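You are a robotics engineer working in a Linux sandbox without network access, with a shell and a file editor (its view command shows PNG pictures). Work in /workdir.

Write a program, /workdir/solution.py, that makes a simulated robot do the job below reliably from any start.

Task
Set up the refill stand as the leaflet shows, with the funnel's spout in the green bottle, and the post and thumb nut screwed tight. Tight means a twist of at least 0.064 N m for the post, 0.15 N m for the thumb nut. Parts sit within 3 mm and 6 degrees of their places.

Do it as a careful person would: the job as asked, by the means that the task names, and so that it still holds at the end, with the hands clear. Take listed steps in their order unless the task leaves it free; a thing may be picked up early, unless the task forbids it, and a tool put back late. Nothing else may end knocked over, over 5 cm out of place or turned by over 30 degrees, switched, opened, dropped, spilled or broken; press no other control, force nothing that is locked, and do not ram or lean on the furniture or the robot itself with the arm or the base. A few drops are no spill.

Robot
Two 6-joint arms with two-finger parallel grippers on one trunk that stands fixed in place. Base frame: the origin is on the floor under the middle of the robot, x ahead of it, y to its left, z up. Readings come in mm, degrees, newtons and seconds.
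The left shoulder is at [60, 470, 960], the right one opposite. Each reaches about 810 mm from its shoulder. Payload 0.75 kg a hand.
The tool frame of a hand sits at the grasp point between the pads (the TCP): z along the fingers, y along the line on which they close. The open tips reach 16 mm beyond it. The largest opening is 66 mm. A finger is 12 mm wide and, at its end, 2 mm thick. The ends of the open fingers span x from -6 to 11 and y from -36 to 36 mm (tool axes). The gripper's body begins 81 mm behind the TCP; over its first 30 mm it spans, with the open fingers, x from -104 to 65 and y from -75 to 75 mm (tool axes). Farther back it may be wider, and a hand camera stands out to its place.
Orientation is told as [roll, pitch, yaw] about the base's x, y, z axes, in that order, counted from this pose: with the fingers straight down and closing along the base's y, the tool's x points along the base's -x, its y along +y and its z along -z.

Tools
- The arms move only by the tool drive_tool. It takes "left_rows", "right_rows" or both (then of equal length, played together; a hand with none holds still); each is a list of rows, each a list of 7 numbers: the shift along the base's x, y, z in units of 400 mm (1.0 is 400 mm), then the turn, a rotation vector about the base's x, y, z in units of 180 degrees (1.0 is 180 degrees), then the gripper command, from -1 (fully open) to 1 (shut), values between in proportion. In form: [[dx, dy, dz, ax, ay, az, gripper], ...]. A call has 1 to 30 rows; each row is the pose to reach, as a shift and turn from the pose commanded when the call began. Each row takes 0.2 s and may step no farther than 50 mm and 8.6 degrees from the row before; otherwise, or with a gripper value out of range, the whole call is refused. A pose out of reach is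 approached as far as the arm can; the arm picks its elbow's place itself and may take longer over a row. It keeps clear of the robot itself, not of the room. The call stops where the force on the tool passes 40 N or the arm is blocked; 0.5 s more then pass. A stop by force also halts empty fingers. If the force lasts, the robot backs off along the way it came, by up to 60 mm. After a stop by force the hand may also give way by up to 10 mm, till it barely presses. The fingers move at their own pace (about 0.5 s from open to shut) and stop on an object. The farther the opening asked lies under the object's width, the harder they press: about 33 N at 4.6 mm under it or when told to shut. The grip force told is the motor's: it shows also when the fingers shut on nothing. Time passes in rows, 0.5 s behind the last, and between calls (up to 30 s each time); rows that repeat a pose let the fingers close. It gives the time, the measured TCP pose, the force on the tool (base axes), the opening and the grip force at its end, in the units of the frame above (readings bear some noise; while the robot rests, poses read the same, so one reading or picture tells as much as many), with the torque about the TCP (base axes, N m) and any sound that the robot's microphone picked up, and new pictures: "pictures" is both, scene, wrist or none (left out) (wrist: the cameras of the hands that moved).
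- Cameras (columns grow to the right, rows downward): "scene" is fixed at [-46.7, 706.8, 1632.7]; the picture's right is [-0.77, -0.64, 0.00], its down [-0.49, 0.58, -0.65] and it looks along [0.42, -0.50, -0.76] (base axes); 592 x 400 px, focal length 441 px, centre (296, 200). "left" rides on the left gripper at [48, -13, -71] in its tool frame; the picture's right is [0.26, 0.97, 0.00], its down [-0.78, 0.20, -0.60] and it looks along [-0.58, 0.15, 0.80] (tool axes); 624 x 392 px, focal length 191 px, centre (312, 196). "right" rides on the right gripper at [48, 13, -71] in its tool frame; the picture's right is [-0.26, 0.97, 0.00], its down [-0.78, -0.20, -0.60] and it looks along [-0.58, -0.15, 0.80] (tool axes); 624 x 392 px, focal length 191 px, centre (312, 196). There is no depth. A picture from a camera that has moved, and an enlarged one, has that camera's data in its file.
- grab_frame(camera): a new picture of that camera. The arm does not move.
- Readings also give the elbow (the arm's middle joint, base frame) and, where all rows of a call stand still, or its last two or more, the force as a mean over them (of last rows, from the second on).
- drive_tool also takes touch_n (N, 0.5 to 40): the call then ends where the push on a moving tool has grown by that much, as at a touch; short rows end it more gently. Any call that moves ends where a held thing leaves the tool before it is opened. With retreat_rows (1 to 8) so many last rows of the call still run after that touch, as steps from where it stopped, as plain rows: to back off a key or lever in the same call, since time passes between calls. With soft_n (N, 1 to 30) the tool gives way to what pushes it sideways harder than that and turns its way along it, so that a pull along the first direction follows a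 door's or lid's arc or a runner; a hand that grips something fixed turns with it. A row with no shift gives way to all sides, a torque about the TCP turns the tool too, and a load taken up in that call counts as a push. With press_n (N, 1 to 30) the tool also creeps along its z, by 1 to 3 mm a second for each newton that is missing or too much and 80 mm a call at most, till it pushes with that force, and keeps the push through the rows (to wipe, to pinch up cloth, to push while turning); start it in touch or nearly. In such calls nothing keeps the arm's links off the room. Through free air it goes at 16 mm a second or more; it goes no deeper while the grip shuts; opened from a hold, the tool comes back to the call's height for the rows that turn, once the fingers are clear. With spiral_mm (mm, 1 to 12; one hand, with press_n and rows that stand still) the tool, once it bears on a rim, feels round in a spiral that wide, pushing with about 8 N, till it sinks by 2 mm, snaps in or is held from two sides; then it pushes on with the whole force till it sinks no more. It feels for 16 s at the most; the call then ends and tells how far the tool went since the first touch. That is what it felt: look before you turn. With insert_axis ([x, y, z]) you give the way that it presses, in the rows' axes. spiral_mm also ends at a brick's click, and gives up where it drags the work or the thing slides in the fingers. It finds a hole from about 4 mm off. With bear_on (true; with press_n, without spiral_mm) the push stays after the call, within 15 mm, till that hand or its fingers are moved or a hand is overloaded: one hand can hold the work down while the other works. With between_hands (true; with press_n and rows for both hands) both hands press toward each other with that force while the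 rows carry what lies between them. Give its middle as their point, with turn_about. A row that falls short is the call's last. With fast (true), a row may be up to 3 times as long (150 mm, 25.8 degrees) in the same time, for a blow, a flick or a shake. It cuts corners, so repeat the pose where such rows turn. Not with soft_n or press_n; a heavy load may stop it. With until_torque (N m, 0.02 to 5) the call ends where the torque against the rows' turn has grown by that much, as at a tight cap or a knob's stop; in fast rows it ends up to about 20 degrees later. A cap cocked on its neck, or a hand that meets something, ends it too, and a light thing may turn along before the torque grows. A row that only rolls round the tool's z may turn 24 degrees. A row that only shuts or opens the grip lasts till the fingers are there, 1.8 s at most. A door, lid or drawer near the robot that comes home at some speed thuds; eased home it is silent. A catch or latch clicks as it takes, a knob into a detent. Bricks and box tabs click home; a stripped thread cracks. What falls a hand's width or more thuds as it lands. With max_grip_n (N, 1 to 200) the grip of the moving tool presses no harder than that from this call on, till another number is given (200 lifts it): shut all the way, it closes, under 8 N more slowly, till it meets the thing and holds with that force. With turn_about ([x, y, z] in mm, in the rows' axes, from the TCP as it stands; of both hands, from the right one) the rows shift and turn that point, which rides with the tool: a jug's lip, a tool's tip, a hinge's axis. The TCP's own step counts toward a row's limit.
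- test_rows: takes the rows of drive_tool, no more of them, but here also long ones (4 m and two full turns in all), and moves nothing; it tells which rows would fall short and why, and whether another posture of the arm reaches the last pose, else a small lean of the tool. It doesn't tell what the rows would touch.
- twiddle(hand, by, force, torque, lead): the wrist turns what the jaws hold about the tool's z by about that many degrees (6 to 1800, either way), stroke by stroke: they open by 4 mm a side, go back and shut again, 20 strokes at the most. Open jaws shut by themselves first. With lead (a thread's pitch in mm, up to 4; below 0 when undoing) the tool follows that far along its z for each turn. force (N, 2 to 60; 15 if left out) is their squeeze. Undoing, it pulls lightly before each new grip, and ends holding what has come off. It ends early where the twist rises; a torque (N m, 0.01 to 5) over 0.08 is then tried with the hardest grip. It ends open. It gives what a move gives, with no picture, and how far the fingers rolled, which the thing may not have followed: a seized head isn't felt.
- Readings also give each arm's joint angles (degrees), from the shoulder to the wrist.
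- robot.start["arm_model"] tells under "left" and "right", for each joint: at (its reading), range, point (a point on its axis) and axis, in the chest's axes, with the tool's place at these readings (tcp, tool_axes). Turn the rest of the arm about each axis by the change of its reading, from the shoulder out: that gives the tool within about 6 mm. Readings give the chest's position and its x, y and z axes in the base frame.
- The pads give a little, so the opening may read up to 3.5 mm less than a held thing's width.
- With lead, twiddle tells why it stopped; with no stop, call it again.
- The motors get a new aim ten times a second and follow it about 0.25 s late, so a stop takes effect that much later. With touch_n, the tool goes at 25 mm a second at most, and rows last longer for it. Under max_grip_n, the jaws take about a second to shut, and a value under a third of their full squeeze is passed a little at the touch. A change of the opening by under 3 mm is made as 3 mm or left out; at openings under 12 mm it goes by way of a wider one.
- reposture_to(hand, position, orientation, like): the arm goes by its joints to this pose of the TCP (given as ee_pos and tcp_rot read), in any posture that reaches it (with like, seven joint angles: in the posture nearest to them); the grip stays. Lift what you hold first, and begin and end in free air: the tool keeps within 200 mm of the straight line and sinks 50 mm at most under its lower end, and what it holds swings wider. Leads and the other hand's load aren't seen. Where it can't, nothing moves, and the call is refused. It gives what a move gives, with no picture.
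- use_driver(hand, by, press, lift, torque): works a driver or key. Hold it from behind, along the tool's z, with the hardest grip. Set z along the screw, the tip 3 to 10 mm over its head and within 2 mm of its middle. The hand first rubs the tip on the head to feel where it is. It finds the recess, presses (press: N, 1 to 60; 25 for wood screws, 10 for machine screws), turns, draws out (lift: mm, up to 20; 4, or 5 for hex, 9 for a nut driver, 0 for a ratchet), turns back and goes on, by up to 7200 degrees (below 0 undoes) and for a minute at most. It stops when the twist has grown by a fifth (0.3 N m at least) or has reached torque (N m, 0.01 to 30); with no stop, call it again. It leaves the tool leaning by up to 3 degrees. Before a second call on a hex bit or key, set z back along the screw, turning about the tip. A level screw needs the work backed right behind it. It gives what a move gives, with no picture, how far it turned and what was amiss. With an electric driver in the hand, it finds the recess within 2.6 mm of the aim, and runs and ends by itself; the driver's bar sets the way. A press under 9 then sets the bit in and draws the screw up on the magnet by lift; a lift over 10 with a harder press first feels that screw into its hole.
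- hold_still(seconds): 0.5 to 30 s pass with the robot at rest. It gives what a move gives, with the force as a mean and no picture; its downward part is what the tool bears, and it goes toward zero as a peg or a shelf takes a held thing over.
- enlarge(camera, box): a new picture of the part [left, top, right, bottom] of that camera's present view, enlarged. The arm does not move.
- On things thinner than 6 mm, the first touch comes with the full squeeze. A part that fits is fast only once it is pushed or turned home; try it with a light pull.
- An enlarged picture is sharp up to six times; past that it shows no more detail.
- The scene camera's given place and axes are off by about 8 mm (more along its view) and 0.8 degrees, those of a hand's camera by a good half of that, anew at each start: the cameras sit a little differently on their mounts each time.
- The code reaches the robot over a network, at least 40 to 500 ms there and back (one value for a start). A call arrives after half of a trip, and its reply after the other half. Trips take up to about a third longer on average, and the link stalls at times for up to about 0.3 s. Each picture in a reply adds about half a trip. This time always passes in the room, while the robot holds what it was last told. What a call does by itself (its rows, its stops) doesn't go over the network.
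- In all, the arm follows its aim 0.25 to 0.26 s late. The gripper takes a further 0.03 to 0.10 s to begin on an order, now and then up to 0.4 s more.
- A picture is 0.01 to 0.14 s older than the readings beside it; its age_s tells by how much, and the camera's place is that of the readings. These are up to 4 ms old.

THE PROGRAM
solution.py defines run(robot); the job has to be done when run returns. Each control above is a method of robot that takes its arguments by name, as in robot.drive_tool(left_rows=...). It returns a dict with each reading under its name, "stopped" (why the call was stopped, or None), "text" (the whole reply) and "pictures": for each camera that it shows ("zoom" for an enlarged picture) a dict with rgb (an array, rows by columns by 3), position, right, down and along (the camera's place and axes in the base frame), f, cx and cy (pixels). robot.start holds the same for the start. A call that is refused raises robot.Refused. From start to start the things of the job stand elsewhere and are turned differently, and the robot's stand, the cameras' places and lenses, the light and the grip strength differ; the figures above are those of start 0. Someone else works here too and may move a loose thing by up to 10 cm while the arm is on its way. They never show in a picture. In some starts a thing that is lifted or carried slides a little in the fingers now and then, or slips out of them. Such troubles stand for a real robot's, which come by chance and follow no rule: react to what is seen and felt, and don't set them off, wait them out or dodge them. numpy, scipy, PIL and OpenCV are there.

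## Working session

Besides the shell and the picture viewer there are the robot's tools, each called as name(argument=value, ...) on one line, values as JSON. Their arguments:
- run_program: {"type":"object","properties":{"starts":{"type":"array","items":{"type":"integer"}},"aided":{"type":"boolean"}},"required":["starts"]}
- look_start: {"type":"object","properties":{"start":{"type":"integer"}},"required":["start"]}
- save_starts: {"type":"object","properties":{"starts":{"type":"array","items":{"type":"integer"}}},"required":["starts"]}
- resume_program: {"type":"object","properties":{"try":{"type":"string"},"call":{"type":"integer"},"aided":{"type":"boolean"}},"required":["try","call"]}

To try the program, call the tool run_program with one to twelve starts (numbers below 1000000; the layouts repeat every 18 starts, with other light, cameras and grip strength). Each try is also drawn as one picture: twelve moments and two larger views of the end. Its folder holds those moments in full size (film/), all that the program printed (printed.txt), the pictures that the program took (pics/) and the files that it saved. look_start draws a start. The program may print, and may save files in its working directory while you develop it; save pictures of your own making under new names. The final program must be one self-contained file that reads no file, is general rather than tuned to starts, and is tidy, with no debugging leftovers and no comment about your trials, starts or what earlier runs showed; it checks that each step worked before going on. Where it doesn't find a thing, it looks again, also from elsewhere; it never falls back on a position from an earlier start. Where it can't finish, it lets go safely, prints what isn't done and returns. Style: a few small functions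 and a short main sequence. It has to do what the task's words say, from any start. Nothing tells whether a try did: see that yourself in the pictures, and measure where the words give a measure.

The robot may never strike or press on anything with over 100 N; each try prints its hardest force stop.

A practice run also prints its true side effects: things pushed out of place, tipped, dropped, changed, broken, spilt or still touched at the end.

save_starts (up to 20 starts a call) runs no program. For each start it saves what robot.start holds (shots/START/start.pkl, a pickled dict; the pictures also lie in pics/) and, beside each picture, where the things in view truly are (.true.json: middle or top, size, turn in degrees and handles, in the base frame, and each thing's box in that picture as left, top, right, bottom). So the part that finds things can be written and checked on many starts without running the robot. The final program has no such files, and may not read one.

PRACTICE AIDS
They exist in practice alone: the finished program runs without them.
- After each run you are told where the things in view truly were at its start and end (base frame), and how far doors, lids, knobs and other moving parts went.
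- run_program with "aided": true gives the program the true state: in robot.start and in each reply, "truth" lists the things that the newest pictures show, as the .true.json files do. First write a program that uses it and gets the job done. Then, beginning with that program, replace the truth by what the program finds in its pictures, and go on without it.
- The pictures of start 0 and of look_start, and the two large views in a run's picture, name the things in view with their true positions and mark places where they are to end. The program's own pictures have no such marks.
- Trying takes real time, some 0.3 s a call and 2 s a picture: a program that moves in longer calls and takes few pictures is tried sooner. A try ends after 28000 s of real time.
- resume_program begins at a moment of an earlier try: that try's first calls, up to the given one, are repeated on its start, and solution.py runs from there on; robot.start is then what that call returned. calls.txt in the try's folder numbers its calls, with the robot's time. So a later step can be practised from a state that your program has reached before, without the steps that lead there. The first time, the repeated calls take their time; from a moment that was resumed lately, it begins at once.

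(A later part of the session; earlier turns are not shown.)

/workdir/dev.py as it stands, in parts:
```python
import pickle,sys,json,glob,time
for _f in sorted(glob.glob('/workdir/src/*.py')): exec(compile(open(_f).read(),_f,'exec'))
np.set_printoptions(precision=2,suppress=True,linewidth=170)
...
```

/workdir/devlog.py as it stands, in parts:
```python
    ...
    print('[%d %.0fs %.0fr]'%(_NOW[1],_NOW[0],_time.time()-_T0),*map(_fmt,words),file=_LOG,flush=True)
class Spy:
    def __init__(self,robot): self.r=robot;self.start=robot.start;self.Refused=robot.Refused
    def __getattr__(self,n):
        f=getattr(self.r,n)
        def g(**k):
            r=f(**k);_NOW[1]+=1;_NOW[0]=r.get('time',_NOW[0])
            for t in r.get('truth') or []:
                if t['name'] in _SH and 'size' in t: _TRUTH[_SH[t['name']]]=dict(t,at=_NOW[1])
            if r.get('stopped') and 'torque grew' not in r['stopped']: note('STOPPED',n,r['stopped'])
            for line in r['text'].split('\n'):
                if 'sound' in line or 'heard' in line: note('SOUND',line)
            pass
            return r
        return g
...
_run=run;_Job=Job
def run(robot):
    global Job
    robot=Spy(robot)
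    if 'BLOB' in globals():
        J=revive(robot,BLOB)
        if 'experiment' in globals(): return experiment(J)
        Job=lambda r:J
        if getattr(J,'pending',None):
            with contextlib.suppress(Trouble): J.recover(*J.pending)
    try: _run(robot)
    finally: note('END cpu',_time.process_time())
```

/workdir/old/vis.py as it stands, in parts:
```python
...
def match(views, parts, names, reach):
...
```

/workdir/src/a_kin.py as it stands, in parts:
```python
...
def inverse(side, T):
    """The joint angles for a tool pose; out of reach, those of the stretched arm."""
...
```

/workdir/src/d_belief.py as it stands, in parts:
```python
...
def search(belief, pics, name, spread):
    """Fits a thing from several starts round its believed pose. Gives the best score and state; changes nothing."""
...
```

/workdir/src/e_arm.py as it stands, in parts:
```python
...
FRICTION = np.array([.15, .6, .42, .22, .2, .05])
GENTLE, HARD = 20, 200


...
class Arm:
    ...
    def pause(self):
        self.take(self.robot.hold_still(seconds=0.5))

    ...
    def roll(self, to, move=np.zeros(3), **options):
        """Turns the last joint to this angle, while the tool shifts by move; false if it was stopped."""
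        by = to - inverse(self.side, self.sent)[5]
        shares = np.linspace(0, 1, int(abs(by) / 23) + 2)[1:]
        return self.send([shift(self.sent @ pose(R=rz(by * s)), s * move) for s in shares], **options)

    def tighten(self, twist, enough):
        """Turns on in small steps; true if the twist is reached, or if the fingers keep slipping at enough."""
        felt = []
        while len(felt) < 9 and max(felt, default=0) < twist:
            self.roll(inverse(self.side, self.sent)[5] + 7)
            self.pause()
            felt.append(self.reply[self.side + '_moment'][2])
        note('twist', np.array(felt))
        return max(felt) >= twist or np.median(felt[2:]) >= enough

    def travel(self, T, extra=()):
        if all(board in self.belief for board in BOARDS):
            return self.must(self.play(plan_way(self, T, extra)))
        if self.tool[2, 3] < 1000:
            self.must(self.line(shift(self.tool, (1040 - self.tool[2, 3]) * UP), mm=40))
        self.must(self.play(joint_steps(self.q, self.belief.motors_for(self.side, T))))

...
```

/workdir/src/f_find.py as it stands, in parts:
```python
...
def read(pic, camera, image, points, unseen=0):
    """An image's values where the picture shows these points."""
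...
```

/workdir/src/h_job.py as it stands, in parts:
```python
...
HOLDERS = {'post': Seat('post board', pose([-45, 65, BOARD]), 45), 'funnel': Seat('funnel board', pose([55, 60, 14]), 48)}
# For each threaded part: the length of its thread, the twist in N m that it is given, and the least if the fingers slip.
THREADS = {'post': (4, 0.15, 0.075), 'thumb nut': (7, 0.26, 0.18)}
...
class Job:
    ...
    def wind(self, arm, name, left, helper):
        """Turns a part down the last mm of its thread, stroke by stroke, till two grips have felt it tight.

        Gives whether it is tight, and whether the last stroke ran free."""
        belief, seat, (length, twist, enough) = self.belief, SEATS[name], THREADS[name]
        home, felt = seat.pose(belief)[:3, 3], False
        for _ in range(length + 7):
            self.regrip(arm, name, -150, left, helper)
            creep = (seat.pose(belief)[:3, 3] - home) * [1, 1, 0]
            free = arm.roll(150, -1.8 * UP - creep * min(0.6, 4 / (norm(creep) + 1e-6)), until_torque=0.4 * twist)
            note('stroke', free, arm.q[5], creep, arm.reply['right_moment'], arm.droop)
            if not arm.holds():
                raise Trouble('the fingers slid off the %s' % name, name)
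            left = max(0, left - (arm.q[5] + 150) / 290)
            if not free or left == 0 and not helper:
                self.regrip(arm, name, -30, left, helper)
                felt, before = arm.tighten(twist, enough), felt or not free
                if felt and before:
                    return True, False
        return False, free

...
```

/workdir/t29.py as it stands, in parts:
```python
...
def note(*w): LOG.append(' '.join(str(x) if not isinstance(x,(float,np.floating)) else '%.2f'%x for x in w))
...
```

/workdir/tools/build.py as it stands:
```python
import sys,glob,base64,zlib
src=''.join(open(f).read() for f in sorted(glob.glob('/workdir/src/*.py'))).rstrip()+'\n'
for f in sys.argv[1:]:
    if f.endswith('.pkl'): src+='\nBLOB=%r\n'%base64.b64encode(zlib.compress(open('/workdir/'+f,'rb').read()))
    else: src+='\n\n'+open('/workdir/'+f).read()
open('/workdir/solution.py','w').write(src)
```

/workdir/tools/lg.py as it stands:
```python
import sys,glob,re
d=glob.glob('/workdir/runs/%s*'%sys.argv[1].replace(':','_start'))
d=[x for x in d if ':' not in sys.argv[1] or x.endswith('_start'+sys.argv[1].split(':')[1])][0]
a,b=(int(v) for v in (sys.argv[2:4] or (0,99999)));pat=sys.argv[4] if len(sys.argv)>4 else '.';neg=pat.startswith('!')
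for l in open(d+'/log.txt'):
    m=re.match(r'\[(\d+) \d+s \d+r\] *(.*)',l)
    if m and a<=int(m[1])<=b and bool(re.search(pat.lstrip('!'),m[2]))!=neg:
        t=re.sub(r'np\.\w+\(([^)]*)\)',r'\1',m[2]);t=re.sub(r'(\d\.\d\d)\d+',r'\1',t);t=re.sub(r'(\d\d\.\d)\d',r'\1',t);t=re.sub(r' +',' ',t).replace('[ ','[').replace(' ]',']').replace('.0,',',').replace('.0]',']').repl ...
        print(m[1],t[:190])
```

run_program(starts=[43,50,38,37,45,67,42,53,36,48], aided=true)

```text
start 43: the program ran to its end; ended at 467 s after 396 calls; force stops 0; side effects: none; picture: runs/029_start43/film.png
truly, at the start (base frame, mm): stand foot middle [491.0, -38.0, 765.0], turned 31.0 degrees; spacer sleeve middle [558.0, -328.0, 815.0], turned -89.0 degrees; ring arm middle [456.0, -349.0, 771.0], turned -172.0 degrees; bottle cup middle [433.0, 317.0, 768.0], turned 169.0 degrees; refill bottle middle [512.0, 332.0, 802.0], turned 34.0 degrees; funnel middle [561.0, 135.0, 798.0], turned -158.0 degrees; strainer middle [403.0, 114.0, 765.0], turned 91.0 degrees; funnel lid middle [481.0, 231.0, 770.0], turned -86.0 degrees; post middle [556.0, -228.0, 839.0], turned -89.0 degrees; thumb nut middle [392.0, -178.0, 762.0], turned 5.0 degrees; post board middle [492.0, -274.0, 775.0], turned -89.0 degrees; funnel board middle [485.0, 231.0, 781.0], turned -86.0 degrees
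truly, at the end (base frame, mm): stand foot middle [451.0, -58.0, 765.0], turned 50.0 degrees; spacer sleeve middle [558.0, -328.0, 815.0], turned -89.0 degrees; ring arm middle [456.0, -349.0, 771.0], turned -172.0 degrees; bottle cup middle [433.0, 317.0, 768.0], turned 169.0 degrees; refill bottle middle [512.0, 332.0, 802.0], turned 34.0 degrees; funnel middle [561.0, 135.0, 798.0], turned -158.0 degrees; strainer middle [403.0, 114.0, 765.0], turned 91.0 degrees; funnel lid middle [481.0, 231.0, 770.0], turned -86.0 degrees; post middle [419.0, -96.0, 849.0], turned 105.0 degrees; thumb nut middle [392.0, -178.0, 762.0], turned 5.0 degrees; post board middle [492.0, -274.0, 775.0], turned -89.0 degrees
The stand is set up.

start 50: the program ran to its end; ended at 645 s after 472 calls; force stops 0; side effects: none; picture: runs/029_start50/film.png
truly, at the start (base frame, mm): stand foot middle [426.0, -72.0, 765.0], turned -89.0 degrees; spacer sleeve middle [398.0, -397.0, 815.0], turned -94.0 degrees; ring arm middle [327.0, -257.0, 771.0], turned 22.0 degrees; bottle cup middle [266.0, 199.0, 768.0], turned -74.0 degrees; refill bottle middle [412.0, 262.0, 802.0], turned -107.0 degrees; funnel middle [464.0, 108.0, 798.0], turned -170.0 degrees; strainer middle [372.0, 82.0, 766.0], turned 66.0 degrees; funnel lid middle [344.0, 161.0, 770.0], turned -74.0 degrees; post middle [405.0, -298.0, 839.0], turned -94.0 degrees; thumb nut middle [448.0, -320.0, 762.0], turned 169.0 degrees; funnel board middle [347.0, 162.0, 781.0], turned -74.0 degrees; post board middle [337.0, -338.0, 775.0], turned -94.0 degrees; refill stand leaflet middle [626.0, 133.0, 883.0], turned -87.0 degrees; crumpled wet wipe middle [594.0, -226.0, 762.0], its own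 corners [[528.0, -187.0, 778.0], [560.0, -263.0, 753.0], [630.0, -280.0, 770.0], [619.0, -183.0, 753.0]], 54% lying open
truly, at the end (base frame, mm): stand foot middle [379.0, -113.0, 765.0], turned 172.0 degrees; spacer sleeve middle [397.0, -397.0, 815.0], turned -94.0 degrees; ring arm middle [327.0, -257.0, 771.0], turned 22.0 degrees; bottle cup middle [266.0, 199.0, 768.0], turned -74.0 degrees; funnel middle [464.0, 108.0, 798.0], turned -170.0 degrees; strainer middle [372.0, 82.0, 766.0], turned 66.0 degrees; funnel lid middle [344.0, 161.0, 770.0], turned -74.0 degrees; post middle [429.0, -120.0, 849.0], turned -39.0 degrees; thumb nut middle [447.0, -319.0, 762.0], turned 169.0 degrees; post board middle [336.0, -338.0, 775.0], turned -94.0 degrees; funnel board middle [347.0, 162.0, 781.0], turned -74.0 degrees
truly, parts that move: elbow rub flip lid turns from 0 (shut) to 150 (open) degrees: -0 at the start, -0 to -0 on the way, -0 at the end; night lotion flip lid turns from 0 (shut) to 150 (open) degrees: -0 at the start, -0 to -0 on the way, -0 at the end
Trying again: the foot is not where it was.
The stand is set up.

start 38: the program ran to its end; ended at 629 s after 528 calls; force stops 0; side effects: none; picture: runs/029_start38/film.png
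truly, at the start (base frame, mm): stand foot middle [392.0, -19.0, 765.0], turned -180.0 degrees; spacer sleeve middle [480.0, -275.0, 815.0], turned -87.0 degrees; ring arm middle [342.0, -280.0, 771.0], turned 99.0 degrees; bottle cup middle [325.0, 374.0, 768.0], turned -87.0 degrees; refill bottle middle [400.0, 364.0, 802.0], turned -177.0 degrees; funnel middle [472.0, 256.0, 798.0], turned 82.0 degrees; strainer middle [317.0, 188.0, 766.0], turned -34.0 degrees; funnel lid middle [483.0, 159.0, 769.0], turned -29.0 degrees; post middle [476.0, -175.0, 839.0], turned -87.0 degrees; thumb nut middle [316.0, -175.0, 763.0], turned -110.0 degrees; post board middle [413.0, -223.0, 775.0], turned -87.0 degrees; funnel board middle [377.0, 273.0, 781.0], turned -93.0 degrees; crumpled wet wipe middle [644.0, -126.0, 762.0], its own corners [[578.0, -87.0, 778.0], [610.0, -163.0, 753.0], [680.0, -180.0, 770.0], [669.0, -83.0, 753.0]], 54% lying open; refill stand leaflet middle [671.0, 287.0, 883.0], turned -94.0 degrees
truly, at the end (base frame, mm): stand foot middle [333.0, -73.0, 765.0], turned 175.0 degrees; spacer sleeve middle [480.0, -277.0, 815.0], turned -87.0 degrees; ring arm middle [342.0, -282.0, 771.0], turned 99.0 degrees; bottle cup middle [325.0, 374.0, 768.0], turned -87.0 degrees; refill bottle middle [400.0, 364.0, 802.0], turned -177.0 degrees; funnel middle [472.0, 256.0, 798.0], turned 82.0 degrees; strainer middle [317.0, 188.0, 766.0], turned -34.0 degrees; funnel lid middle [483.0, 159.0, 769.0], turned -29.0 degrees; post middle [382.0, -77.0, 849.0], turned 12.0 degrees; thumb nut middle [316.0, -176.0, 763.0], turned -110.0 degrees; funnel board middle [377.0, 273.0, 781.0], turned -93.0 degrees; post board middle [413.0, -225.0, 775.0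], turned -87.0 degrees
Trying again: the foot is not where it was.
The stand is set up.

start 37: the program ran to its end; ended at 411 s after 364 calls; force stops 0; side effects: none; picture: runs/029_start37/film.png
truly, at the start (base frame, mm): stand foot middle [484.0, -81.0, 765.0], turned 158.0 degrees; spacer sleeve middle [516.0, -389.0, 815.0], turned -99.0 degrees; ring arm middle [444.0, -339.0, 771.0], turned -93.0 degrees; bottle cup middle [371.0, 215.0, 768.0], turned -91.0 degrees; refill bottle middle [480.0, 250.0, 802.0], turned 12.0 degrees; funnel middle [546.0, 91.0, 792.0], turned 68.0 degrees; strainer middle [540.0, 174.0, 766.0], turned 171.0 degrees; funnel lid middle [433.0, 155.0, 770.0], turned -91.0 degrees; post middle [532.0, -290.0, 839.0], turned -99.0 degrees; thumb nut middle [378.0, -223.0, 763.0], turned -72.0 degrees; funnel board middle [437.0, 155.0, 781.0], turned -91.0 degrees; post board middle [461.0, -324.0, 775.0], turned -99.0 degrees; refill stand leaflet middle [729.0, 151.0, 883.0], turned -96.0 degrees; crumpled wet wipe middle [694.0, -226.0, 762.0], its own corners [[628.0, -187.0, 778.0], [660.0, -263.0, 753.0], [730.0, -280.0, 770.0], [719.0, -183.0, 753.0]], 54% lying open
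truly, at the end (base frame, mm): stand foot middle [411.0, -104.0, 765.0], turned 135.0 degrees; spacer sleeve middle [516.0, -389.0, 815.0], turned -99.0 degrees; ring arm middle [444.0, -339.0, 771.0], turned -93.0 degrees; bottle cup middle [371.0, 215.0, 768.0], turned -91.0 degrees; refill bottle middle [480.0, 250.0, 802.0], turned 12.0 degrees; funnel middle [546.0, 91.0, 792.0], turned 68.0 degrees; strainer middle [540.0, 174.0, 766.0], turned 171.0 degrees; funnel lid middle [433.0, 155.0, 770.0], turned -91.0 degrees; post middle [446.0, -140.0, 849.0], turned 127.0 degrees; thumb nut middle [378.0, -223.0, 763.0], turned -72.0 degrees; post board middle [461.0, -324.0, 775.0], turned -99.0 degrees
The stand is set up.

start 45: the program ran to its end; ended at 570 s after 430 calls; force stops 0; side effects: none; picture: runs/029_start45/film.png
truly, at the start (base frame, mm): stand foot middle [442.0, 4.0, 765.0], turned 23.0 degrees; spacer sleeve middle [484.0, -263.0, 815.0], turned -80.0 degrees; ring arm middle [402.0, -301.0, 771.0], turned 129.0 degrees; bottle cup middle [319.0, 319.0, 768.0], turned 95.0 degrees; refill bottle middle [497.0, 308.0, 802.0], turned -87.0 degrees; funnel middle [442.0, 223.0, 798.0], turned -155.0 degrees; strainer middle [337.0, 132.0, 766.0], turned -90.0 degrees; funnel lid middle [315.0, 223.0, 770.0], turned -89.0 degrees; post middle [467.0, -165.0, 839.0], turned -80.0 degrees; thumb nut middle [308.0, -268.0, 762.0], turned 180.0 degrees; funnel board middle [385.0, 223.0, 781.0], turned -96.0 degrees; post board middle [410.0, -220.0, 775.0], turned -80.0 degrees; refill stand leaflet middle [677.0, 248.0, 883.0], turned -95.0 degrees; crumpled wet wipe middle [644.0, -176.0, 762.0], its own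 corners [[578.0, -137.0, 778.0], [610.0, -213.0, 753.0], [680.0, -230.0, 770.0], [669.0, -133.0, 753.0]], 54% lying open; fresh wet wipe middle [689.0, -291.0, 760.0], its own corners [[614.0, -273.0, 760.0], [614.0, -310.0, 760.0], [764.0, -310.0, 760.0], [764.0, -272.0, 760.0]], 65% lying open; pack of wet wipes middle [690.0, -292.0, 759.0]
truly, at the end (base frame, mm): stand foot middle [394.0, -17.0, 765.0], turned 49.0 degrees; spacer sleeve middle [483.0, -264.0, 815.0], turned -80.0 degrees; ring arm middle [401.0, -301.0, 771.0], turned 129.0 degrees; bottle cup middle [319.0, 319.0, 768.0], turned 95.0 degrees; refill bottle middle [497.0, 308.0, 802.0], turned -87.0 degrees; funnel middle [442.0, 223.0, 798.0], turned -155.0 degrees; strainer middle [337.0, 132.0, 766.0], turned -90.0 degrees; funnel lid middle [315.0, 223.0, 770.0], turned -89.0 degrees; post middle [361.0, -55.0, 849.0], turned -74.0 degrees; thumb nut middle [308.0, -268.0, 762.0], turned 179.0 degrees; funnel board middle [385.0, 223.0, 781.0], turned -96.0 degrees; post board middle [410.0, -220.0, 775.0], turned -80.0 degrees
Trying again: the foot is not where it was.
The stand is set up.

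start 67: the program ran to its end; ended at 736 s after 570 calls; force stops 0; side effects: none; picture: runs/029_start67/film.png
truly, at the start (base frame, mm): stand foot middle [477.0, -136.0, 765.0], turned -70.0 degrees; spacer sleeve middle [511.0, -402.0, 815.0], turned -85.0 degrees; ring arm middle [444.0, -447.0, 771.0], turned 101.0 degrees; bottle cup middle [383.0, 210.0, 768.0], turned 119.0 degrees; refill bottle middle [604.0, 197.0, 769.0], turned 103.0 degrees; funnel middle [547.0, 23.0, 798.0], turned 141.0 degrees; strainer middle [456.0, 12.0, 766.0], turned -26.0 degrees; funnel lid middle [476.0, 111.0, 770.0], turned 84.0 degrees; post middle [501.0, -303.0, 839.0], turned -85.0 degrees; thumb nut middle [377.0, -461.0, 761.0], turned -39.0 degrees; funnel board middle [452.0, 121.0, 781.0], turned -89.0 degrees; post board middle [441.0, -354.0, 775.0], turned -85.0 degrees; refill stand leaflet middle [737.0, 95.0, 883.0], turned -97.0 degrees
truly, at the end (base frame, mm): stand foot middle [408.0, -107.0, 765.0], turned 63.0 degrees; spacer sleeve middle [511.0, -402.0, 815.0], turned -84.0 degrees; ring arm middle [444.0, -447.0, 771.0], turned 101.0 degrees; bottle cup middle [383.0, 210.0, 768.0], turned 119.0 degrees; refill bottle middle [604.0, 197.0, 769.0], turned 103.0 degrees; funnel middle [547.0, 23.0, 798.0], turned 141.0 degrees; strainer middle [456.0, 12.0, 766.0], turned -26.0 degrees; funnel lid middle [476.0, 111.0, 770.0], turned 84.0 degrees; post middle [386.0, -152.0, 849.0], turned -26.0 degrees; thumb nut middle [377.0, -461.0, 761.0], turned -39.0 degrees; post board middle [441.0, -354.0, 775.0], turned -84.0 degrees
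The stand is set up.

start 42: the program ran to its end; ended at 456 s after 399 calls; force stops 0; side effects: none; picture: runs/029_start42/film.png
truly, at the start (base frame, mm): stand foot middle [364.0, -51.0, 765.0], turned 91.0 degrees; spacer sleeve middle [421.0, -344.0, 815.0], turned -81.0 degrees; ring arm middle [302.0, -418.0, 769.0], turned -40.0 degrees; bottle cup middle [280.0, 263.0, 768.0], turned 48.0 degrees; refill bottle middle [501.0, 253.0, 769.0], turned 84.0 degrees; funnel middle [409.0, 163.0, 798.0], turned 128.0 degrees; strainer middle [243.0, 137.0, 766.0], turned 92.0 degrees; funnel lid middle [319.0, 177.0, 770.0], turned -93.0 degrees; post middle [406.0, -245.0, 839.0], turned -81.0 degrees; thumb nut middle [255.0, -247.0, 763.0], turned 34.0 degrees; funnel board middle [323.0, 177.0, 781.0], turned -93.0 degrees; post board middle [348.0, -299.0, 775.0], turned -81.0 degrees; crumpled wet wipe middle [594.0, -226.0, 762.0], its own corners [[528.0, -187.0, 778.0], [560.0, -263.0, 753.0], [630.0, -280.0, 770.0], [619.0, -183.0, 753.0]], 54% lying open; refill stand leaflet middle [629.0, 109.0, 883.0], turned -98.0 degrees; fresh wet wipe middle [639.0, -341.0, 760.0], its own corners [[564.0, -323.0, 760.0], [564.0, -360.0, 760.0], [714.0, -360.0, 760.0], [714.0, -322.0, 760.0]], 65% lying open; pack of wet wipes middle [640.0, -342.0, 759.0]
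truly, at the end (base frame, mm): stand foot middle [364.0, -51.0, 765.0], turned 91.0 degrees; spacer sleeve middle [421.0, -344.0, 815.0], turned -81.0 degrees; ring arm middle [302.0, -418.0, 769.0], turned -40.0 degrees; bottle cup middle [280.0, 263.0, 768.0], turned 48.0 degrees; refill bottle middle [501.0, 253.0, 769.0], turned 84.0 degrees; funnel middle [409.0, 163.0, 798.0], turned 128.0 degrees; strainer middle [243.0, 137.0, 766.0], turned 92.0 degrees; funnel lid middle [319.0, 177.0, 770.0], turned -93.0 degrees; post middle [364.0, -101.0, 849.0], turned 86.0 degrees; thumb nut middle [254.0, -247.0, 763.0], turned 34.0 degrees; post board middle [348.0, -299.0, 775.0], turned -81.0 degrees; funnel board middle [323.0, 177.0, 781.0], turned -93.0 degrees
The stand is set up.

start 53: the program ran to its end; ended at 664 s after 447 calls; force stops 0; side effects: none; picture: runs/029_start53/film.png
truly, at the start (base frame, mm): stand foot middle [436.0, -14.0, 765.0], turned -23.0 degrees; spacer sleeve middle [448.0, -311.0, 815.0], turned -99.0 degrees; ring arm middle [315.0, -341.0, 770.0], turned -29.0 degrees; bottle cup middle [323.0, 316.0, 768.0], turned 81.0 degrees; refill bottle middle [460.0, 305.0, 802.0], turned -105.0 degrees; funnel middle [507.0, 165.0, 770.0], turned -106.0 degrees; strainer middle [352.0, 115.0, 766.0], turned 110.0 degrees; funnel lid middle [378.0, 225.0, 770.0], turned -88.0 degrees; post middle [464.0, -213.0, 839.0], turned -99.0 degrees; thumb nut middle [512.0, -189.0, 762.0], turned -86.0 degrees; post board middle [392.0, -247.0, 775.0], turned -99.0 degrees; funnel board middle [382.0, 225.0, 781.0], turned -88.0 degrees; crumpled wet wipe middle [644.0, -176.0, 762.0], its own corners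 [[578.0, -137.0, 778.0], [610.0, -213.0, 753.0], [680.0, -230.0, 770.0], [669.0, -133.0, 753.0]], 54% lying open; refill stand leaflet middle [692.0, 123.0, 883.0], turned -91.0 degrees; fresh wet wipe middle [689.0, -291.0, 760.0], its own corners [[614.0, -273.0, 760.0], [614.0, -310.0, 760.0], [764.0, -310.0, 760.0], [764.0, -272.0, 760.0]], 65% lying open; pack of wet wipes middle [690.0, -292.0, 759.0]
truly, at the end (base frame, mm): stand foot middle [420.0, -26.0, 765.0], turned 50.0 degrees; spacer sleeve middle [448.0, -311.0, 815.0], turned -99.0 degrees; ring arm middle [315.0, -341.0, 770.0], turned -29.0 degrees; bottle cup middle [323.0, 316.0, 768.0], turned 81.0 degrees; refill bottle middle [460.0, 305.0, 802.0], turned -105.0 degrees; funnel middle [507.0, 165.0, 770.0], turned -106.0 degrees; strainer middle [352.0, 115.0, 766.0], turned 110.0 degrees; funnel lid middle [378.0, 225.0, 770.0], turned -88.0 degrees; post middle [388.0, -64.0, 849.0], turned 161.0 degrees; post board middle [392.0, -247.0, 775.0], turned -99.0 degrees; funnel board middle [382.0, 225.0, 781.0], turned -88.0 degrees
The stand is set up.

start 36: the program ran to its end; ended at 581 s after 471 calls; force stops 0; side effects: none; picture: runs/029_start36/film.png
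truly, at the start (base frame, mm): stand foot middle [476.0, -77.0, 765.0], turned -34.0 degrees; spacer sleeve middle [511.0, -396.0, 815.0], turned -101.0 degrees; ring arm middle [440.0, -267.0, 771.0], turned -13.0 degrees; bottle cup middle [358.0, 284.0, 767.0], turned 124.0 degrees; refill bottle middle [444.0, 252.0, 802.0], turned 10.0 degrees; funnel middle [495.0, 86.0, 798.0], turned 38.0 degrees; strainer middle [523.0, 261.0, 766.0], turned 59.0 degrees; funnel lid middle [364.0, 83.0, 770.0], turned -75.0 degrees; post middle [531.0, -298.0, 839.0], turned -101.0 degrees; thumb nut middle [350.0, -367.0, 763.0], turned 123.0 degrees; post board middle [458.0, -330.0, 775.0], turned -101.0 degrees; funnel board middle [446.0, 177.0, 781.0], turned -85.0 degrees; crumpled wet wipe middle [694.0, -226.0, 762.0], its own corners [[628.0, -187.0, 778.0], [660.0, -263.0, 753.0], [730.0, -280.0, 770.0], [719.0, -183.0, 753.0]], 54% lying open
truly, at the end (base frame, mm): stand foot middle [432.0, -47.0, 765.0], turned 49.0 degrees; spacer sleeve middle [511.0, -396.0, 815.0], turned -101.0 degrees; ring arm middle [440.0, -267.0, 771.0], turned -13.0 degrees; bottle cup middle [358.0, 284.0, 767.0], turned 124.0 degrees; funnel middle [495.0, 86.0, 798.0], turned 38.0 degrees; funnel lid middle [364.0, 83.0, 770.0], turned -75.0 degrees; post middle [399.0, -85.0, 849.0], turned 65.0 degrees; thumb nut middle [350.0, -367.0, 763.0], turned 123.0 degrees; post board middle [458.0, -330.0, 775.0], turned -101.0 degrees
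Trying again: the foot is not where it was.
The stand is set up.

start 48: the program ran to its end; ended at 485 s after 381 calls; force stops 0; side effects: none; picture: runs/029_start48/film.png
truly, at the start (base frame, mm): stand foot middle [434.0, -105.0, 765.0], turned -158.0 degrees; spacer sleeve middle [478.0, -406.0, 815.0], turned -102.0 degrees; ring arm middle [418.0, -336.0, 771.0], turned -102.0 degrees; bottle cup middle [352.0, 227.0, 768.0], turned -85.0 degrees; refill bottle middle [465.0, 273.0, 802.0], turned 30.0 degrees; funnel middle [510.0, 165.0, 798.0], turned -63.0 degrees; strainer middle [408.0, 70.0, 766.0], turned 128.0 degrees; funnel lid middle [421.0, 175.0, 770.0], turned -85.0 degrees; post middle [499.0, -309.0, 839.0], turned -102.0 degrees; thumb nut middle [338.0, -347.0, 763.0], turned -129.0 degrees; funnel board middle [425.0, 175.0, 781.0], turned -85.0 degrees; post board middle [426.0, -338.0, 775.0], turned -102.0 degrees; refill stand leaflet middle [733.0, 111.0, 883.0], turned -87.0 degrees; crumpled wet wipe middle [694.0, -226.0, 762.0], its own corners [[628.0, -187.0, 778.0], [660.0, -263.0, 753.0], [730.0, -280.0, 770.0], [719.0, -183.0, 753.0]], 54% lying open
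truly, at the end (base frame, mm): stand foot middle [384.0, -126.0, 765.0], turned 170.0 degrees; spacer sleeve middle [478.0, -406.0, 815.0], turned -102.0 degrees; ring arm middle [418.0, -336.0, 771.0], turned -102.0 degrees; bottle cup middle [352.0, 227.0, 768.0], turned -85.0 degrees; refill bottle middle [465.0, 273.0, 802.0], turned 30.0 degrees; funnel middle [510.0, 165.0, 798.0], turned -63.0 degrees; strainer middle [408.0, 70.0, 766.0], turned 128.0 degrees; funnel lid middle [421.0, 175.0, 770.0], turned -85.0 degrees; post middle [433.0, -134.0, 849.0], turned -20.0 degrees; thumb nut middle [338.0, -347.0, 763.0], turned -129.0 degrees; post board middle [426.0, -338.0, 775.0], turned -102.0 degrees
truly, parts that move: night lotion flip lid turns from 0 (shut) to 150 (open) degrees: -0 at the start, -0 to -0 on the way, -0 at the end; elbow rub flip lid turns from 0 (shut) to 150 (open) degrees: -0 at the start, -0 to -0 on the way, -0 at the end
The stand is set up.
```

```bash
cd /workdir; for s in 42 67 43 37; do echo == $s; grep -h "EXP\|twist" runs/029_start$s/log.txt | sed 's/^\[[^]]*\] //; s/  */ /g; s/0\.\([0-9]\)/.\1/g; s/\. / /g' | cut -c1-230 | grep -v cmd-q; done
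```

```text
== 42
twist [.08 .03 .05 .09 .04 .07 .11 .09 .04]
twist [.06 .1 .06 .07 .1 .04 .03 .09 .06]
twist [.07 .06 .09 .07 .1 .08 0 .11 .09]
EXP grip 25.80 1.90
EXP loosened 89.00
EXP q [ 0 4 8 12 16 20 24 28 32 36 40 44 48 52 56 60 64 68 71 76 80 84 88 92 96 100 104 108.]
EXP Mz [ .05 -.01 .04 .02 -.01 .03 .02 .06 .05 .07 .1 .14 .09 .04 .02 .05 .1 .04 .13 .11 .02 .04 .06 .11 .1 .04 .07 .07]
EXP yaw [-42 -38 -34 -30 -26 -22 -20 -18 -16 -13 -12 -10 -8 -8 -8 -8 -8 -8 -7 -7 -7 -7 -7 -7 -7 -7 -7 -7.]
EXP regripped -7.00
EXP twiddle -5.00 ['time: 448.2', 'left_ee_pos: [236.8, 458.4, 1073.6]'] None ['fingers rolled: 9.0']
== 67
twist [.07 .09 .07 .07 .07 .02 .1 .08 .03]
twist [.07 .11 .03 .04 .09 .02 .09 .1 .07]
twist [.02 .15]
EXP grip 26.80 1.90
EXP loosened 87.00
EXP q [ 0 4 8 12 16 20 24 28 32 36 39 44 48 52 56 60 64 68 72 76 80 84 88 92 96 100 104 108.]
EXP Mz [.04 .01 .03 .01 .03 0 .05 .03 .1 .08 .08 .11 .1 .05 .07 .06 .06 .09 .09 .06 .04 .09 .12 .1 .07 .08 .06 .06]
EXP yaw [-42 -38 -34 -30 -26 -22 -19 -16 -14 -11 -9 -7 -6 -6 -6 -6 -6 -6 -6 -6 -6 -6 -6 -6 -6 -6 -6 -6.]
EXP regripped -6.00
EXP twiddle -5.00 ['time: 728.2', 'left_ee_pos: [239.1, 448.9, 1071.2]'] None ['fingers rolled: 9.0']
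== 43
twist [.09 .12 .14 .07 .18]
EXP grip 33.10 1.70
EXP loosened 138.00
EXP q [ 0 4 8 12 16 20 24 28 32 36 39 43 48 51 56 60 64 67 71 75 79 84 88 92 95 99 103 108.]
EXP Mz [0 .02 .04 .03 .06 .03 .06 .04 .11 .08 .11 .12 .11 .14 .15 .11 .08 .11 .1 .15 .09 .08 .11 .1 .13 .11 .09 .1 ]
EXP yaw [-42 -38 -34 -30 -26 -22 -18 -14 -11 -9 -7 -4 -0 -0 -0 -0 -0 -0 -0 -0 -0 -0 -0 -0 -0 -0 -0 -0.]
EXP regripped 1.00
EXP twiddle 1.00 ['time: 459.0', 'left_ee_pos: [236.4, 457.2, 1072.0]'] None ['fingers rolled: 9.0']
== 37
twist [.1 .15]
EXP grip 32.60 1.90
EXP loosened 142.00
EXP q [ 0 4 8 12 16 20 24 28 32 35 39 43 47 51 55 59 63 67 71 75 79 83 87 91 95 99 103 107.]
EXP Mz [0 .01 .01 .05 .03 .03 .02 .07 .09 .08 .07 .11 .15 .12 .1 .15 .11 .11 .05 .1 .13 .16 .1 .09 .11 .09 .19 .13]
EXP yaw [-42 -38 -35 -31 -27 -24 -19 -16 -12 -9 -5 -2 1 3 7 7 7 7 7 7 7 7 7 7 7 7 7 7.]
EXP regripped 7.00
EXP twiddle 7.00 ['time: 403.5', 'left_ee_pos: [237.3, 434.7, 1074.8]'] None ['fingers rolled: 9.0']
```

```bash
cd /workdir; cat > t48.py <<'E'
import pickle,glob,re,numpy as np
for d in sorted(glob.glob('runs/029_*')):
    r=pickle.load(open(d+'/exp.pkl','rb'));L=open(d+'/log.txt').read()
    g=re.search(r'EXP grip (\S+)',L)[1];tw=re.search(r'EXP twiddle (\S+)',L)[1];n=len(re.findall(r'\] twist',L))
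    y=r[:,3];end=y>=y[-1]-1;lag=(r[:,1]-r[0,1])-(y-y[0]);free=lag<1.2
    mid=~end&~free
    print(d[-2:],'grip',g,'rounds',n,'limit',y[-1],'twiddle',tw,'Mz free %.3f slip %.3f'%(r[:4,2].mean(),r[end,2].mean()),'lead free %.2f slip %.2f'%((r[:4,0]-r[:4,1]).mean(),(r[end,0]-r[end,1]).mean()),'sd %.3f %.3f'%(r[end,2].std(),(r[end,0]-r[end,1]).std()))
    print('    ',' '.join('%d:%.2f'%(a,b) for a,b in zip(y,r[:,0]-r[:,1]))[:170])
E
python3 t48.py
```

```text
36 grip 30.40 rounds 1 limit -0.0 twiddle -0.00 Mz free 0.010 slip 0.114 lead free 0.36 slip 0.83 sd 0.038 0.128
     -42:0.23 -38:0.42 -34:0.43 -30:0.35 -26:0.26 -22:0.42 -19:0.63 -15:0.74 -13:0.85 -10:0.64 -8:0.72 -6:0.89 -3:1.12 1:1.09 1:0.86 1:0.86 0:0.86 1:0.74 1:0.83 1:0.89 1:0.78 
37 grip 32.60 rounds 1 limit 7.0 twiddle 7.00 Mz free 0.018 slip 0.116 lead free 0.31 slip 1.11 sd 0.033 0.139
     -42:0.30 -38:0.03 -35:0.37 -31:0.54 -27:0.14 -24:0.41 -19:-0.02 -16:0.16 -12:0.63 -9:1.06 -5:0.88 -2:1.21 1:1.11 3:1.22 7:1.15 7:1.34 7:1.15 7:0.87 7:0.98 7:1.24 7:1.15 7
38 grip 26.60 rounds 1 limit -1.0 twiddle -1.00 Mz free 0.010 slip 0.108 lead free 0.37 slip 0.80 sd 0.023 0.202
     -42:0.46 -38:0.42 -34:0.56 -30:0.05 -26:0.23 -23:0.46 -19:0.45 -16:0.78 -14:0.47 -12:0.66 -10:0.98 -7:1.04 -5:0.89 -2:0.94 -1:0.77 -1:0.67 -1:0.58 -1:0.56 -1:0.86 -1:1.07
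42 grip 25.80 rounds 3 limit -7.0 twiddle -5.00 Mz free 0.025 slip 0.068 lead free 0.41 slip 0.70 sd 0.034 0.218
     -42:0.54 -38:0.27 -34:0.55 -30:0.28 -26:0.76 -22:0.21 -20:0.40 -18:0.78 -16:0.57 -13:0.63 -12:0.74 -10:0.83 -8:0.79 -8:0.70 -8:0.24 -8:0.58 -8:0.72 -8:0.64 -7:1.05 -7:0.9
43 grip 33.10 rounds 1 limit -0.0 twiddle 1.00 Mz free 0.022 slip 0.110 lead free 0.29 slip 0.68 sd 0.022 0.171
     -42:0.15 -38:0.25 -34:0.44 -30:0.31 -26:0.30 -22:0.35 -18:0.37 -14:0.46 -11:0.55 -9:0.58 -7:0.74 -4:0.75 0:0.64 0:1.02 0:0.60 0:0.51 0:0.52 0:0.76 0:0.74 0:0.79 0:0.68 0:
45 grip 32.90 rounds 1 limit -0.0 twiddle -0.00 Mz free 0.025 slip 0.121 lead free 0.47 slip 0.89 sd 0.020 0.200
     -42:0.53 -38:0.31 -34:0.60 -30:0.44 -26:0.54 -22:0.64 -19:0.70 -17:0.71 -14:0.78 -12:0.92 -10:0.96 -7:0.83 -4:0.88 -4:1.16 -4:0.78 -4:0.94 -4:1.05 -4:0.92 -1:0.83 0:1.28 
48 grip 28.80 rounds 1 limit 1.0 twiddle 1.00 Mz free 0.015 slip 0.103 lead free 0.44 slip 0.87 sd 0.021 0.225
     -43:0.42 -39:0.07 -35:0.58 -32:0.71 -29:0.70 -24:0.54 -21:0.78 -18:0.53 -15:0.45 -13:0.65 -11:0.93 -9:0.72 -7:1.01 -4:1.27 -1:1.06 1:1.10 1:1.16 1:0.52 1:0.71 1:0.78 1:0.
50 grip 33.30 rounds 1 limit 6.0 twiddle 6.00 Mz free 0.025 slip 0.126 lead free 0.39 slip 1.16 sd 0.039 0.236
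     -42:0.10 -39:0.63 -34:0.13 -31:0.70 -27:0.25 -22:0.16 -19:0.83 -15:0.60 -12:0.84 -8:1.14 -7:1.06 -5:1.06 -3:0.84 -1:0.82 1:1.00 5:1.23 6:1.40 6:1.02 6:0.90 6:0.97 6:1.28 
53 grip 30.90 rounds 1 limit -0.0 twiddle -0.00 Mz free 0.013 slip 0.104 lead free 0.21 slip 0.71 sd 0.035 0.214
     -42:0.28 -38:0.24 -34:0.28 -30:0.04 -26:0.09 -23:0.39 -19:0.56 -15:0.63 -12:0.68 -9:0.77 -6:0.98 -4:0.79 -1:0.67 0:0.66 0:0.89 0:0.66 0:0.40 0:0.99 0:0.82 0:1.01 0:0.72 0
67 grip 26.80 rounds 3 limit -6.0 twiddle -5.00 Mz free 0.022 slip 0.077 lead free 0.58 slip 0.86 sd 0.022 0.154
     -42:0.61 -38:0.57 -34:0.69 -30:0.44 -26:0.23 -22:0.45 -19:0.53 -16:0.87 -14:0.83 -11:0.77 -9:1.16 -7:1.11 -6:1.01 -6:0.82 -6:0.59 -6:0.73 -6:1.06 -6:1.01 -6:0.99 -6:0.90 
```

```bash
cd /workdir; cat > t49.py <<'E'
import re,glob,sys,numpy as np
num=lambda s:[float(v) for v in re.findall(r'-?\d+\.?\d*(?:e-?\d+)?',re.sub(r'np\.\w+\(','(',s))]
for d in sorted(glob.glob('runs/%s_*'%sys.argv[1])):
    rows=[];stop='';L=[re.match(r'\[(\d+) \d+s \d+r\] *(.*)',l) for l in open(d+'/log.txt')];L=[(int(m[1]),m[2]) for m in L if m]
    for i,(n,t) in enumerate(L):
        if t.startswith('look') and not rows: side=t.split()[1]
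        if t.startswith('shove'): rows.append(num(t))
        if t.startswith('STOPPED') and rows: stop='STOP'
        if t.startswith('no plan'): print(d[-2:],n,t)
        if t.startswith('pushed'):
            v=num(t);a=np.array(rows);nx=[u for _,u in L[i+1:i+6] if u.startswith(('seen','TROUBLE'))]
            e=num(nx[0]) if nx and nx[0].startswith('seen') else None
            print('%s %4d %s k%2d len %2d gone %3.0f n%2d F %4.1f soft %.1f z %4.1f..%4.1f lat %4.1f'%(d[-2:],n,side[0],v[0],v[1],v[2],len(a),a[:,1].max(),a[0,2],a[:,5].min(),a[:,5].max(),np.hypot(*a[-1,3:5])),'err %3.0f %3.0f'%(np.hypot(e[0]-v[3],e[1]-v[4]),(e[3]-v[6]+180)%360-180) if e else 'LOST',stop)
            rows=[];stop=''
E
python3 t49.py 029
```

```text
36   86 r k 8 len 65 gone  67 n 9 F  6.3 soft 1.8 z -1.5.. 3.9 lat 14.5 err   6  -2 
36  115 l k 1 len 65 gone  67 n11 F  8.4 soft 3.3 z -4.3.. 0.2 lat  1.8 err   4   1 
36  141 r k10 len 50 gone  52 n10 F  8.4 soft 1.9 z -3.6.. 0.1 lat  1.5 err   6   1 
36  168 r k 8 len 36 gone  43 n10 F 10.0 soft 5.2 z -4.5.. 4.4 lat  1.7 err   4   2 
36  194 r k 8 len 50 gone  49 n11 F 11.2 soft 5.8 z -2.7.. 3.0 lat  1.2 err   5   3 
37   71 r k16 len 50 gone  56 n10 F 12.5 soft 4.8 z -1.4..-0.3 lat  0.8 err   4  -1 
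37   96 r k19 len 65 gone  64 n 8 F  8.2 soft 1.7 z -1.8..-1.0 lat  3.5 err   0   1 
38   61 l k 4 len 12 gone  16 n 7 F 10.8 soft 2.5 z -4.1.. 1.4 lat  3.1 err   3   1 
38   85 r k17 len 12 gone  11 n 2 F  3.0 soft 1.5 z  0.2.. 0.6 lat  6.1 err   2   0 
38  116 r k16 len 50 gone  48 n10 F 12.6 soft 3.7 z -1.1.. 0.7 lat  0.9 err   2  -1 
38  139 r k 3 len 12 gone  14 n 7 F 10.9 soft 2.2 z -4.5.. 2.7 lat  2.1 err   1   1 
38  188 l k 6 len 24 gone  26 n 7 F  8.2 soft 2.5 z -3.8.. 2.1 lat  2.6 err   5   2 
38  215 r k17 len 36 gone  37 n 5 F  9.4 soft 1.2 z  1.5.. 2.7 lat  8.2 err   1   2 
38  244 r k16 len 65 gone  62 n11 F 12.2 soft 3.2 z -3.0..-0.8 lat  6.4 err   1  -1 
43   66 r k23 len 50 gone  48 n 6 F  8.0 soft 1.4 z -1.6..-1.1 lat  2.9 err   2  -1 
43   89 r k26 len 12 gone  10 n 5 F 10.0 soft 4.1 z -0.8.. 0.1 lat  0.6 err   4   1 
43  118 r k 6 len 24 gone  30 n 9 F 11.9 soft 5.9 z -4.9..-1.5 lat  0.2 err   6   4 
45   62 r k23 len 50 gone  49 n 6 F  8.0 soft 1.1 z -2.8..-2.0 lat  1.3 err   2  -1 
45  105 r k10 len 36 gone  36 n 8 F  8.3 soft 2.1 z -3.2.. 1.1 lat  3.3 err   5   1 
45  134 r k 1 len 50 gone  49 n10 F  8.2 soft 3.9 z -2.3.. 5.7 lat  4.7 err   2   1 
48   73 r k 9 len 36 gone  37 n 8 F  8.1 soft 3.0 z -1.1.. 0.9 lat  1.3 err   7  -2 
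48  101 r k17 len 65 gone  68 n 8 F  7.0 soft 1.1 z -2.4..-0.7 lat  9.4 err   2  -0 
50   92 r k18 len 65 gone  66 n11 F  8.9 soft 4.8 z -1.7..-0.1 lat  1.5 err   1  -0 
50  123 r k 9 len 65 gone  67 n16 F 20.9 soft 2.9 z -2.6.. 3.4 lat  4.3 err   3   1 
50  150 l k 0 len 65 gone  68 n10 F  5.8 soft 1.9 z -4.0.. 2.0 lat  3.3 err   3  -0 
50  179 r k 0 len 65 gone  63 n11 F 10.4 soft 4.7 z -4.7.. 4.9 lat  3.8 err   4   0 
50  205 r k 9 len 50 gone  52 n10 F  8.6 soft 2.0 z -1.0.. 1.0 lat  0.6 err   6  -2 
53   85 l k 1 len 65 gone  67 n11 F  8.0 soft 3.8 z -3.7.. 1.1 lat  1.1 err   6   1 
53  113 r k 6 len 65 gone  64 n12 F 10.9 soft 3.2 z -0.7.. 8.5 lat 10.4 err   4   1 
53  142 l k 3 len 65 gone  68 n11 F  9.0 soft 1.7 z -3.2.. 1.9 lat  3.0 err   4  -2 
53  173 r k 8 len 65 gone  67 n12 F 10.6 soft 5.6 z  0.3.. 7.7 lat  6.0 err   5   0 
67   66 r k25 len 65 gone  65 n 8 F  7.9 soft 1.8 z -2.8..-0.6 lat  8.3 err   1  -1 
67   89 r k 8 len 65 gone  62 n 8 F  5.2 soft 1.7 z -2.1.. 1.8 lat 11.6 err   4  -1 
67  115 r k25 len 65 gone  67 n 8 F  7.1 soft 1.5 z -3.1.. 0.1 lat  2.9 err   1   1 
67  141 r k 8 len 65 gone  63 n11 F  8.9 soft 3.1 z -0.5.. 7.1 lat 10.1 err   1  -1 
67  165 r k 6 len 36 gone  37 n 9 F 10.5 soft 3.7 z  0.4.. 2.9 lat  3.5 err   0   3 
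67  193 r k 1 len 65 gone  65 n12 F  9.3 soft 3.4 z -4.1.. 0.7 lat  6.2 err   1   0 
67  222 r k 8 len 65 gone  67 n14 F 14.3 soft 5.5 z -3.8.. 6.5 lat  3.8 err   6  -1 
```

```bash
cd /workdir; for s in 50 38 45 36; do echo == $s; python3 tools/lg.py 029:$s 30 330 'TROUB|foot err|again|STEP pos' | cut -c1-130; done; cat > e.py <<'E'
from tools.sub import sub
def cut(f,a,b,new):
    p='/workdir/src/'+f;s=open(p).read();i=s.index(a);j=s.index(b,i) if b else len(s);open(p,'w').write(s[:i]+new+s[j:])
cut('e_arm.py','    def tighten(','    def travel(','''    def tighten(self, enough):
        """Turns on in small steps; true if the twist is ample, or if it is enough when the fingers slip."""
        felt = [0]
        while len(felt) < 12 and np.mean(felt[-2:]) < AMPLE:
            self.roll(inverse(self.side, self.sent)[5] + 7)
            self.pause()
            felt.append(self.reply[self.side + '_moment'][2])
        note('twist', np.array(felt))
        return np.mean(felt[-2:]) >= AMPLE or np.mean(felt[4:]) >= enough

''')
sub('e','GENTLE, HARD = 20, 200\n','GENTLE, HARD = 20, 200  # grips in N\nAMPLE = 0.25  # a twist in N m\n')
cut('h_job.py','# For each threaded','STEPS =','''# For each threaded part: the length of its thread, and in N m the twist that ends a stroke and the least at a slip.
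THREADS = {'post': (4, 0.06, 0.05), 'thumb nut': (7, 0.1, 0.18)}
''')
sub('h','until_torque=0.4 * twist','until_torque=twist')
sub('h','felt, before = arm.tighten(twist, enough), felt or not free','felt, before = arm.tighten(enough), felt or helper')
sub('h','stroke by stroke, till two grips have felt it tight.','stroke by stroke; the thin post has to feel tight twice.')
E
python3 e.py; sed -n '/def wind/,/def screw/p' src/h_job.py
```

```text
== 50
40 foot err [2.79 3.63 -0.46] tilt 0.7/0 yaw -88.3/-89.0 [426, -72, 765] @ 40
41 STEP position foot
46 again foot 0.06
46 TROUBLE the foot is not where it was foot
61 foot err [1.55 2.89 0.06] tilt 0.9/0 yaw -84.6/-85.0 [327, -62, 765] @ 61
61 STEP position foot
208 foot err [2.33 2.19 -0.39] tilt 0.2/0 yaw 176.1/176.0 [376, -107, 765] @ 208
250 foot err [2.48 2.63 -0.77] tilt 0.2/0 yaw 176.5/176.0 [376, -107, 765] @ 250
== 38
40 foot err [-0.37 3.86 -0.52] tilt 0.3/0 yaw -178.8/-180.0 [392, -19, 765] @ 40
41 STEP position foot
147 again foot 0.42
147 TROUBLE the foot is not where it was foot
163 foot err [0.93 3.59 -0.33] tilt 0.3/0 yaw -178.7/-180.0 [419, -24, 765] @ 163
163 STEP position foot
247 foot err [1.25 3.1 -0.43] tilt 0.3/0 yaw 177.3/176.0 [332, -72, 765] @ 247
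290 foot err [2.12 2.83 -0.58] tilt 0.3/0 yaw 177.3/176.0 [332, -72, 765] @ 290
== 45
40 foot err [-1.27 -1.74 -0.68] tilt 0.2/0 yaw 22.6/23.0 [442, 4, 765] @ 40
41 STEP position foot
70 again foot 0.08
70 TROUBLE the foot is not where it was foot
85 foot err [-1.04 -1.31 -0.34] tilt 0.7/0 yaw 27.5/27.0 [346, -13, 765] @ 85
85 STEP position foot
137 foot err [0.36 -1.44 -0.71] tilt 0.1/0 yaw 48.9/49.0 [394, -17, 765] @ 137
201 foot err [0.61 -0.85 -0.71] tilt 0.2/0 yaw 48.9/49.0 [394, -17, 765] @ 201
290 foot err [0.13 -1.02 -1.25] tilt 0.2/0 yaw 48.8/49.0 [394, -17, 765] @ 290
== 36
40 foot err [5.25 0.21 -0.53] tilt 0.3/0 yaw -34.5/-34.0 [476, -77, 765] @ 40
41 STEP position foot
46 again foot 0.11
46 TROUBLE the foot is not where it was foot
61 foot err [2.98 0.29 -0.11] tilt 0.1/0 yaw -35.0/-35.0 [404, -102, 765] @ 61
61 STEP position foot
197 foot err [4.62 -1.66 -0.45] tilt 0.1/0 yaw 49.4/50.0 [433, -46, 765] @ 197
247 foot err [5.97 -0.53 -0.39] tilt 0.2/0 yaw 49.6/50.0 [433, -46, 765] @ 247
    def wind(self, arm, name, left, helper):
        """Turns a part down the last mm of its thread, stroke by stroke; the thin post has to feel tight twice.

        Gives whether it is tight, and whether the last stroke ran free."""
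        belief, seat, (length, twist, enough) = self.belief, SEATS[name], THREADS[name]
        home, felt = seat.pose(belief)[:3, 3], False
        for _ in range(length + 7):
            self.regrip(arm, name, -150, left, helper)
            creep = (seat.pose(belief)[:3, 3] - home) * [1, 1, 0]
            free = arm.roll(150, -1.8 * UP - creep * min(0.6, 4 / (norm(creep) + 1e-6)), until_torque=twist)
            note('stroke', free, arm.q[5], creep, arm.reply['right_moment'], arm.droop)
            if not arm.holds():
                raise Trouble('the fingers slid off the %s' % name, name)
            left = max(0, left - (arm.q[5] + 150) / 290)
            if not free or left == 0 and not helper:
                self.regrip(arm, name, -30, left, helper)
                felt, before = arm.tighten(enough), felt or helper
                if felt and before:
                    return True, False
        return False, free

    def screw(self, name):
```

```bash
cd /workdir; python3 - <<'E'
from tools.sub import sub
sub('devlog.py',"            pass\n","            if _NOW[1]>_CAP[0]: _CAP[0]=1e9;note('CAPPED');raise _Cap()\n")
sub('devlog.py',"class Spy:","_CAP=[2300]\nclass _Cap(BaseException): pass\nclass Spy:")
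sub('devlog.py',"    try: _run(robot)\n","    _CAP[0]+=_NOW[1]\n    try: _run(robot)\n    except _Cap: print('capped')\n")
E
python3 tools/build.py devlog.py; python3 -c "import ast;ast.parse(open('solution.py').read())"; cp -r src old/src_v5
```

```text
(no output)
```

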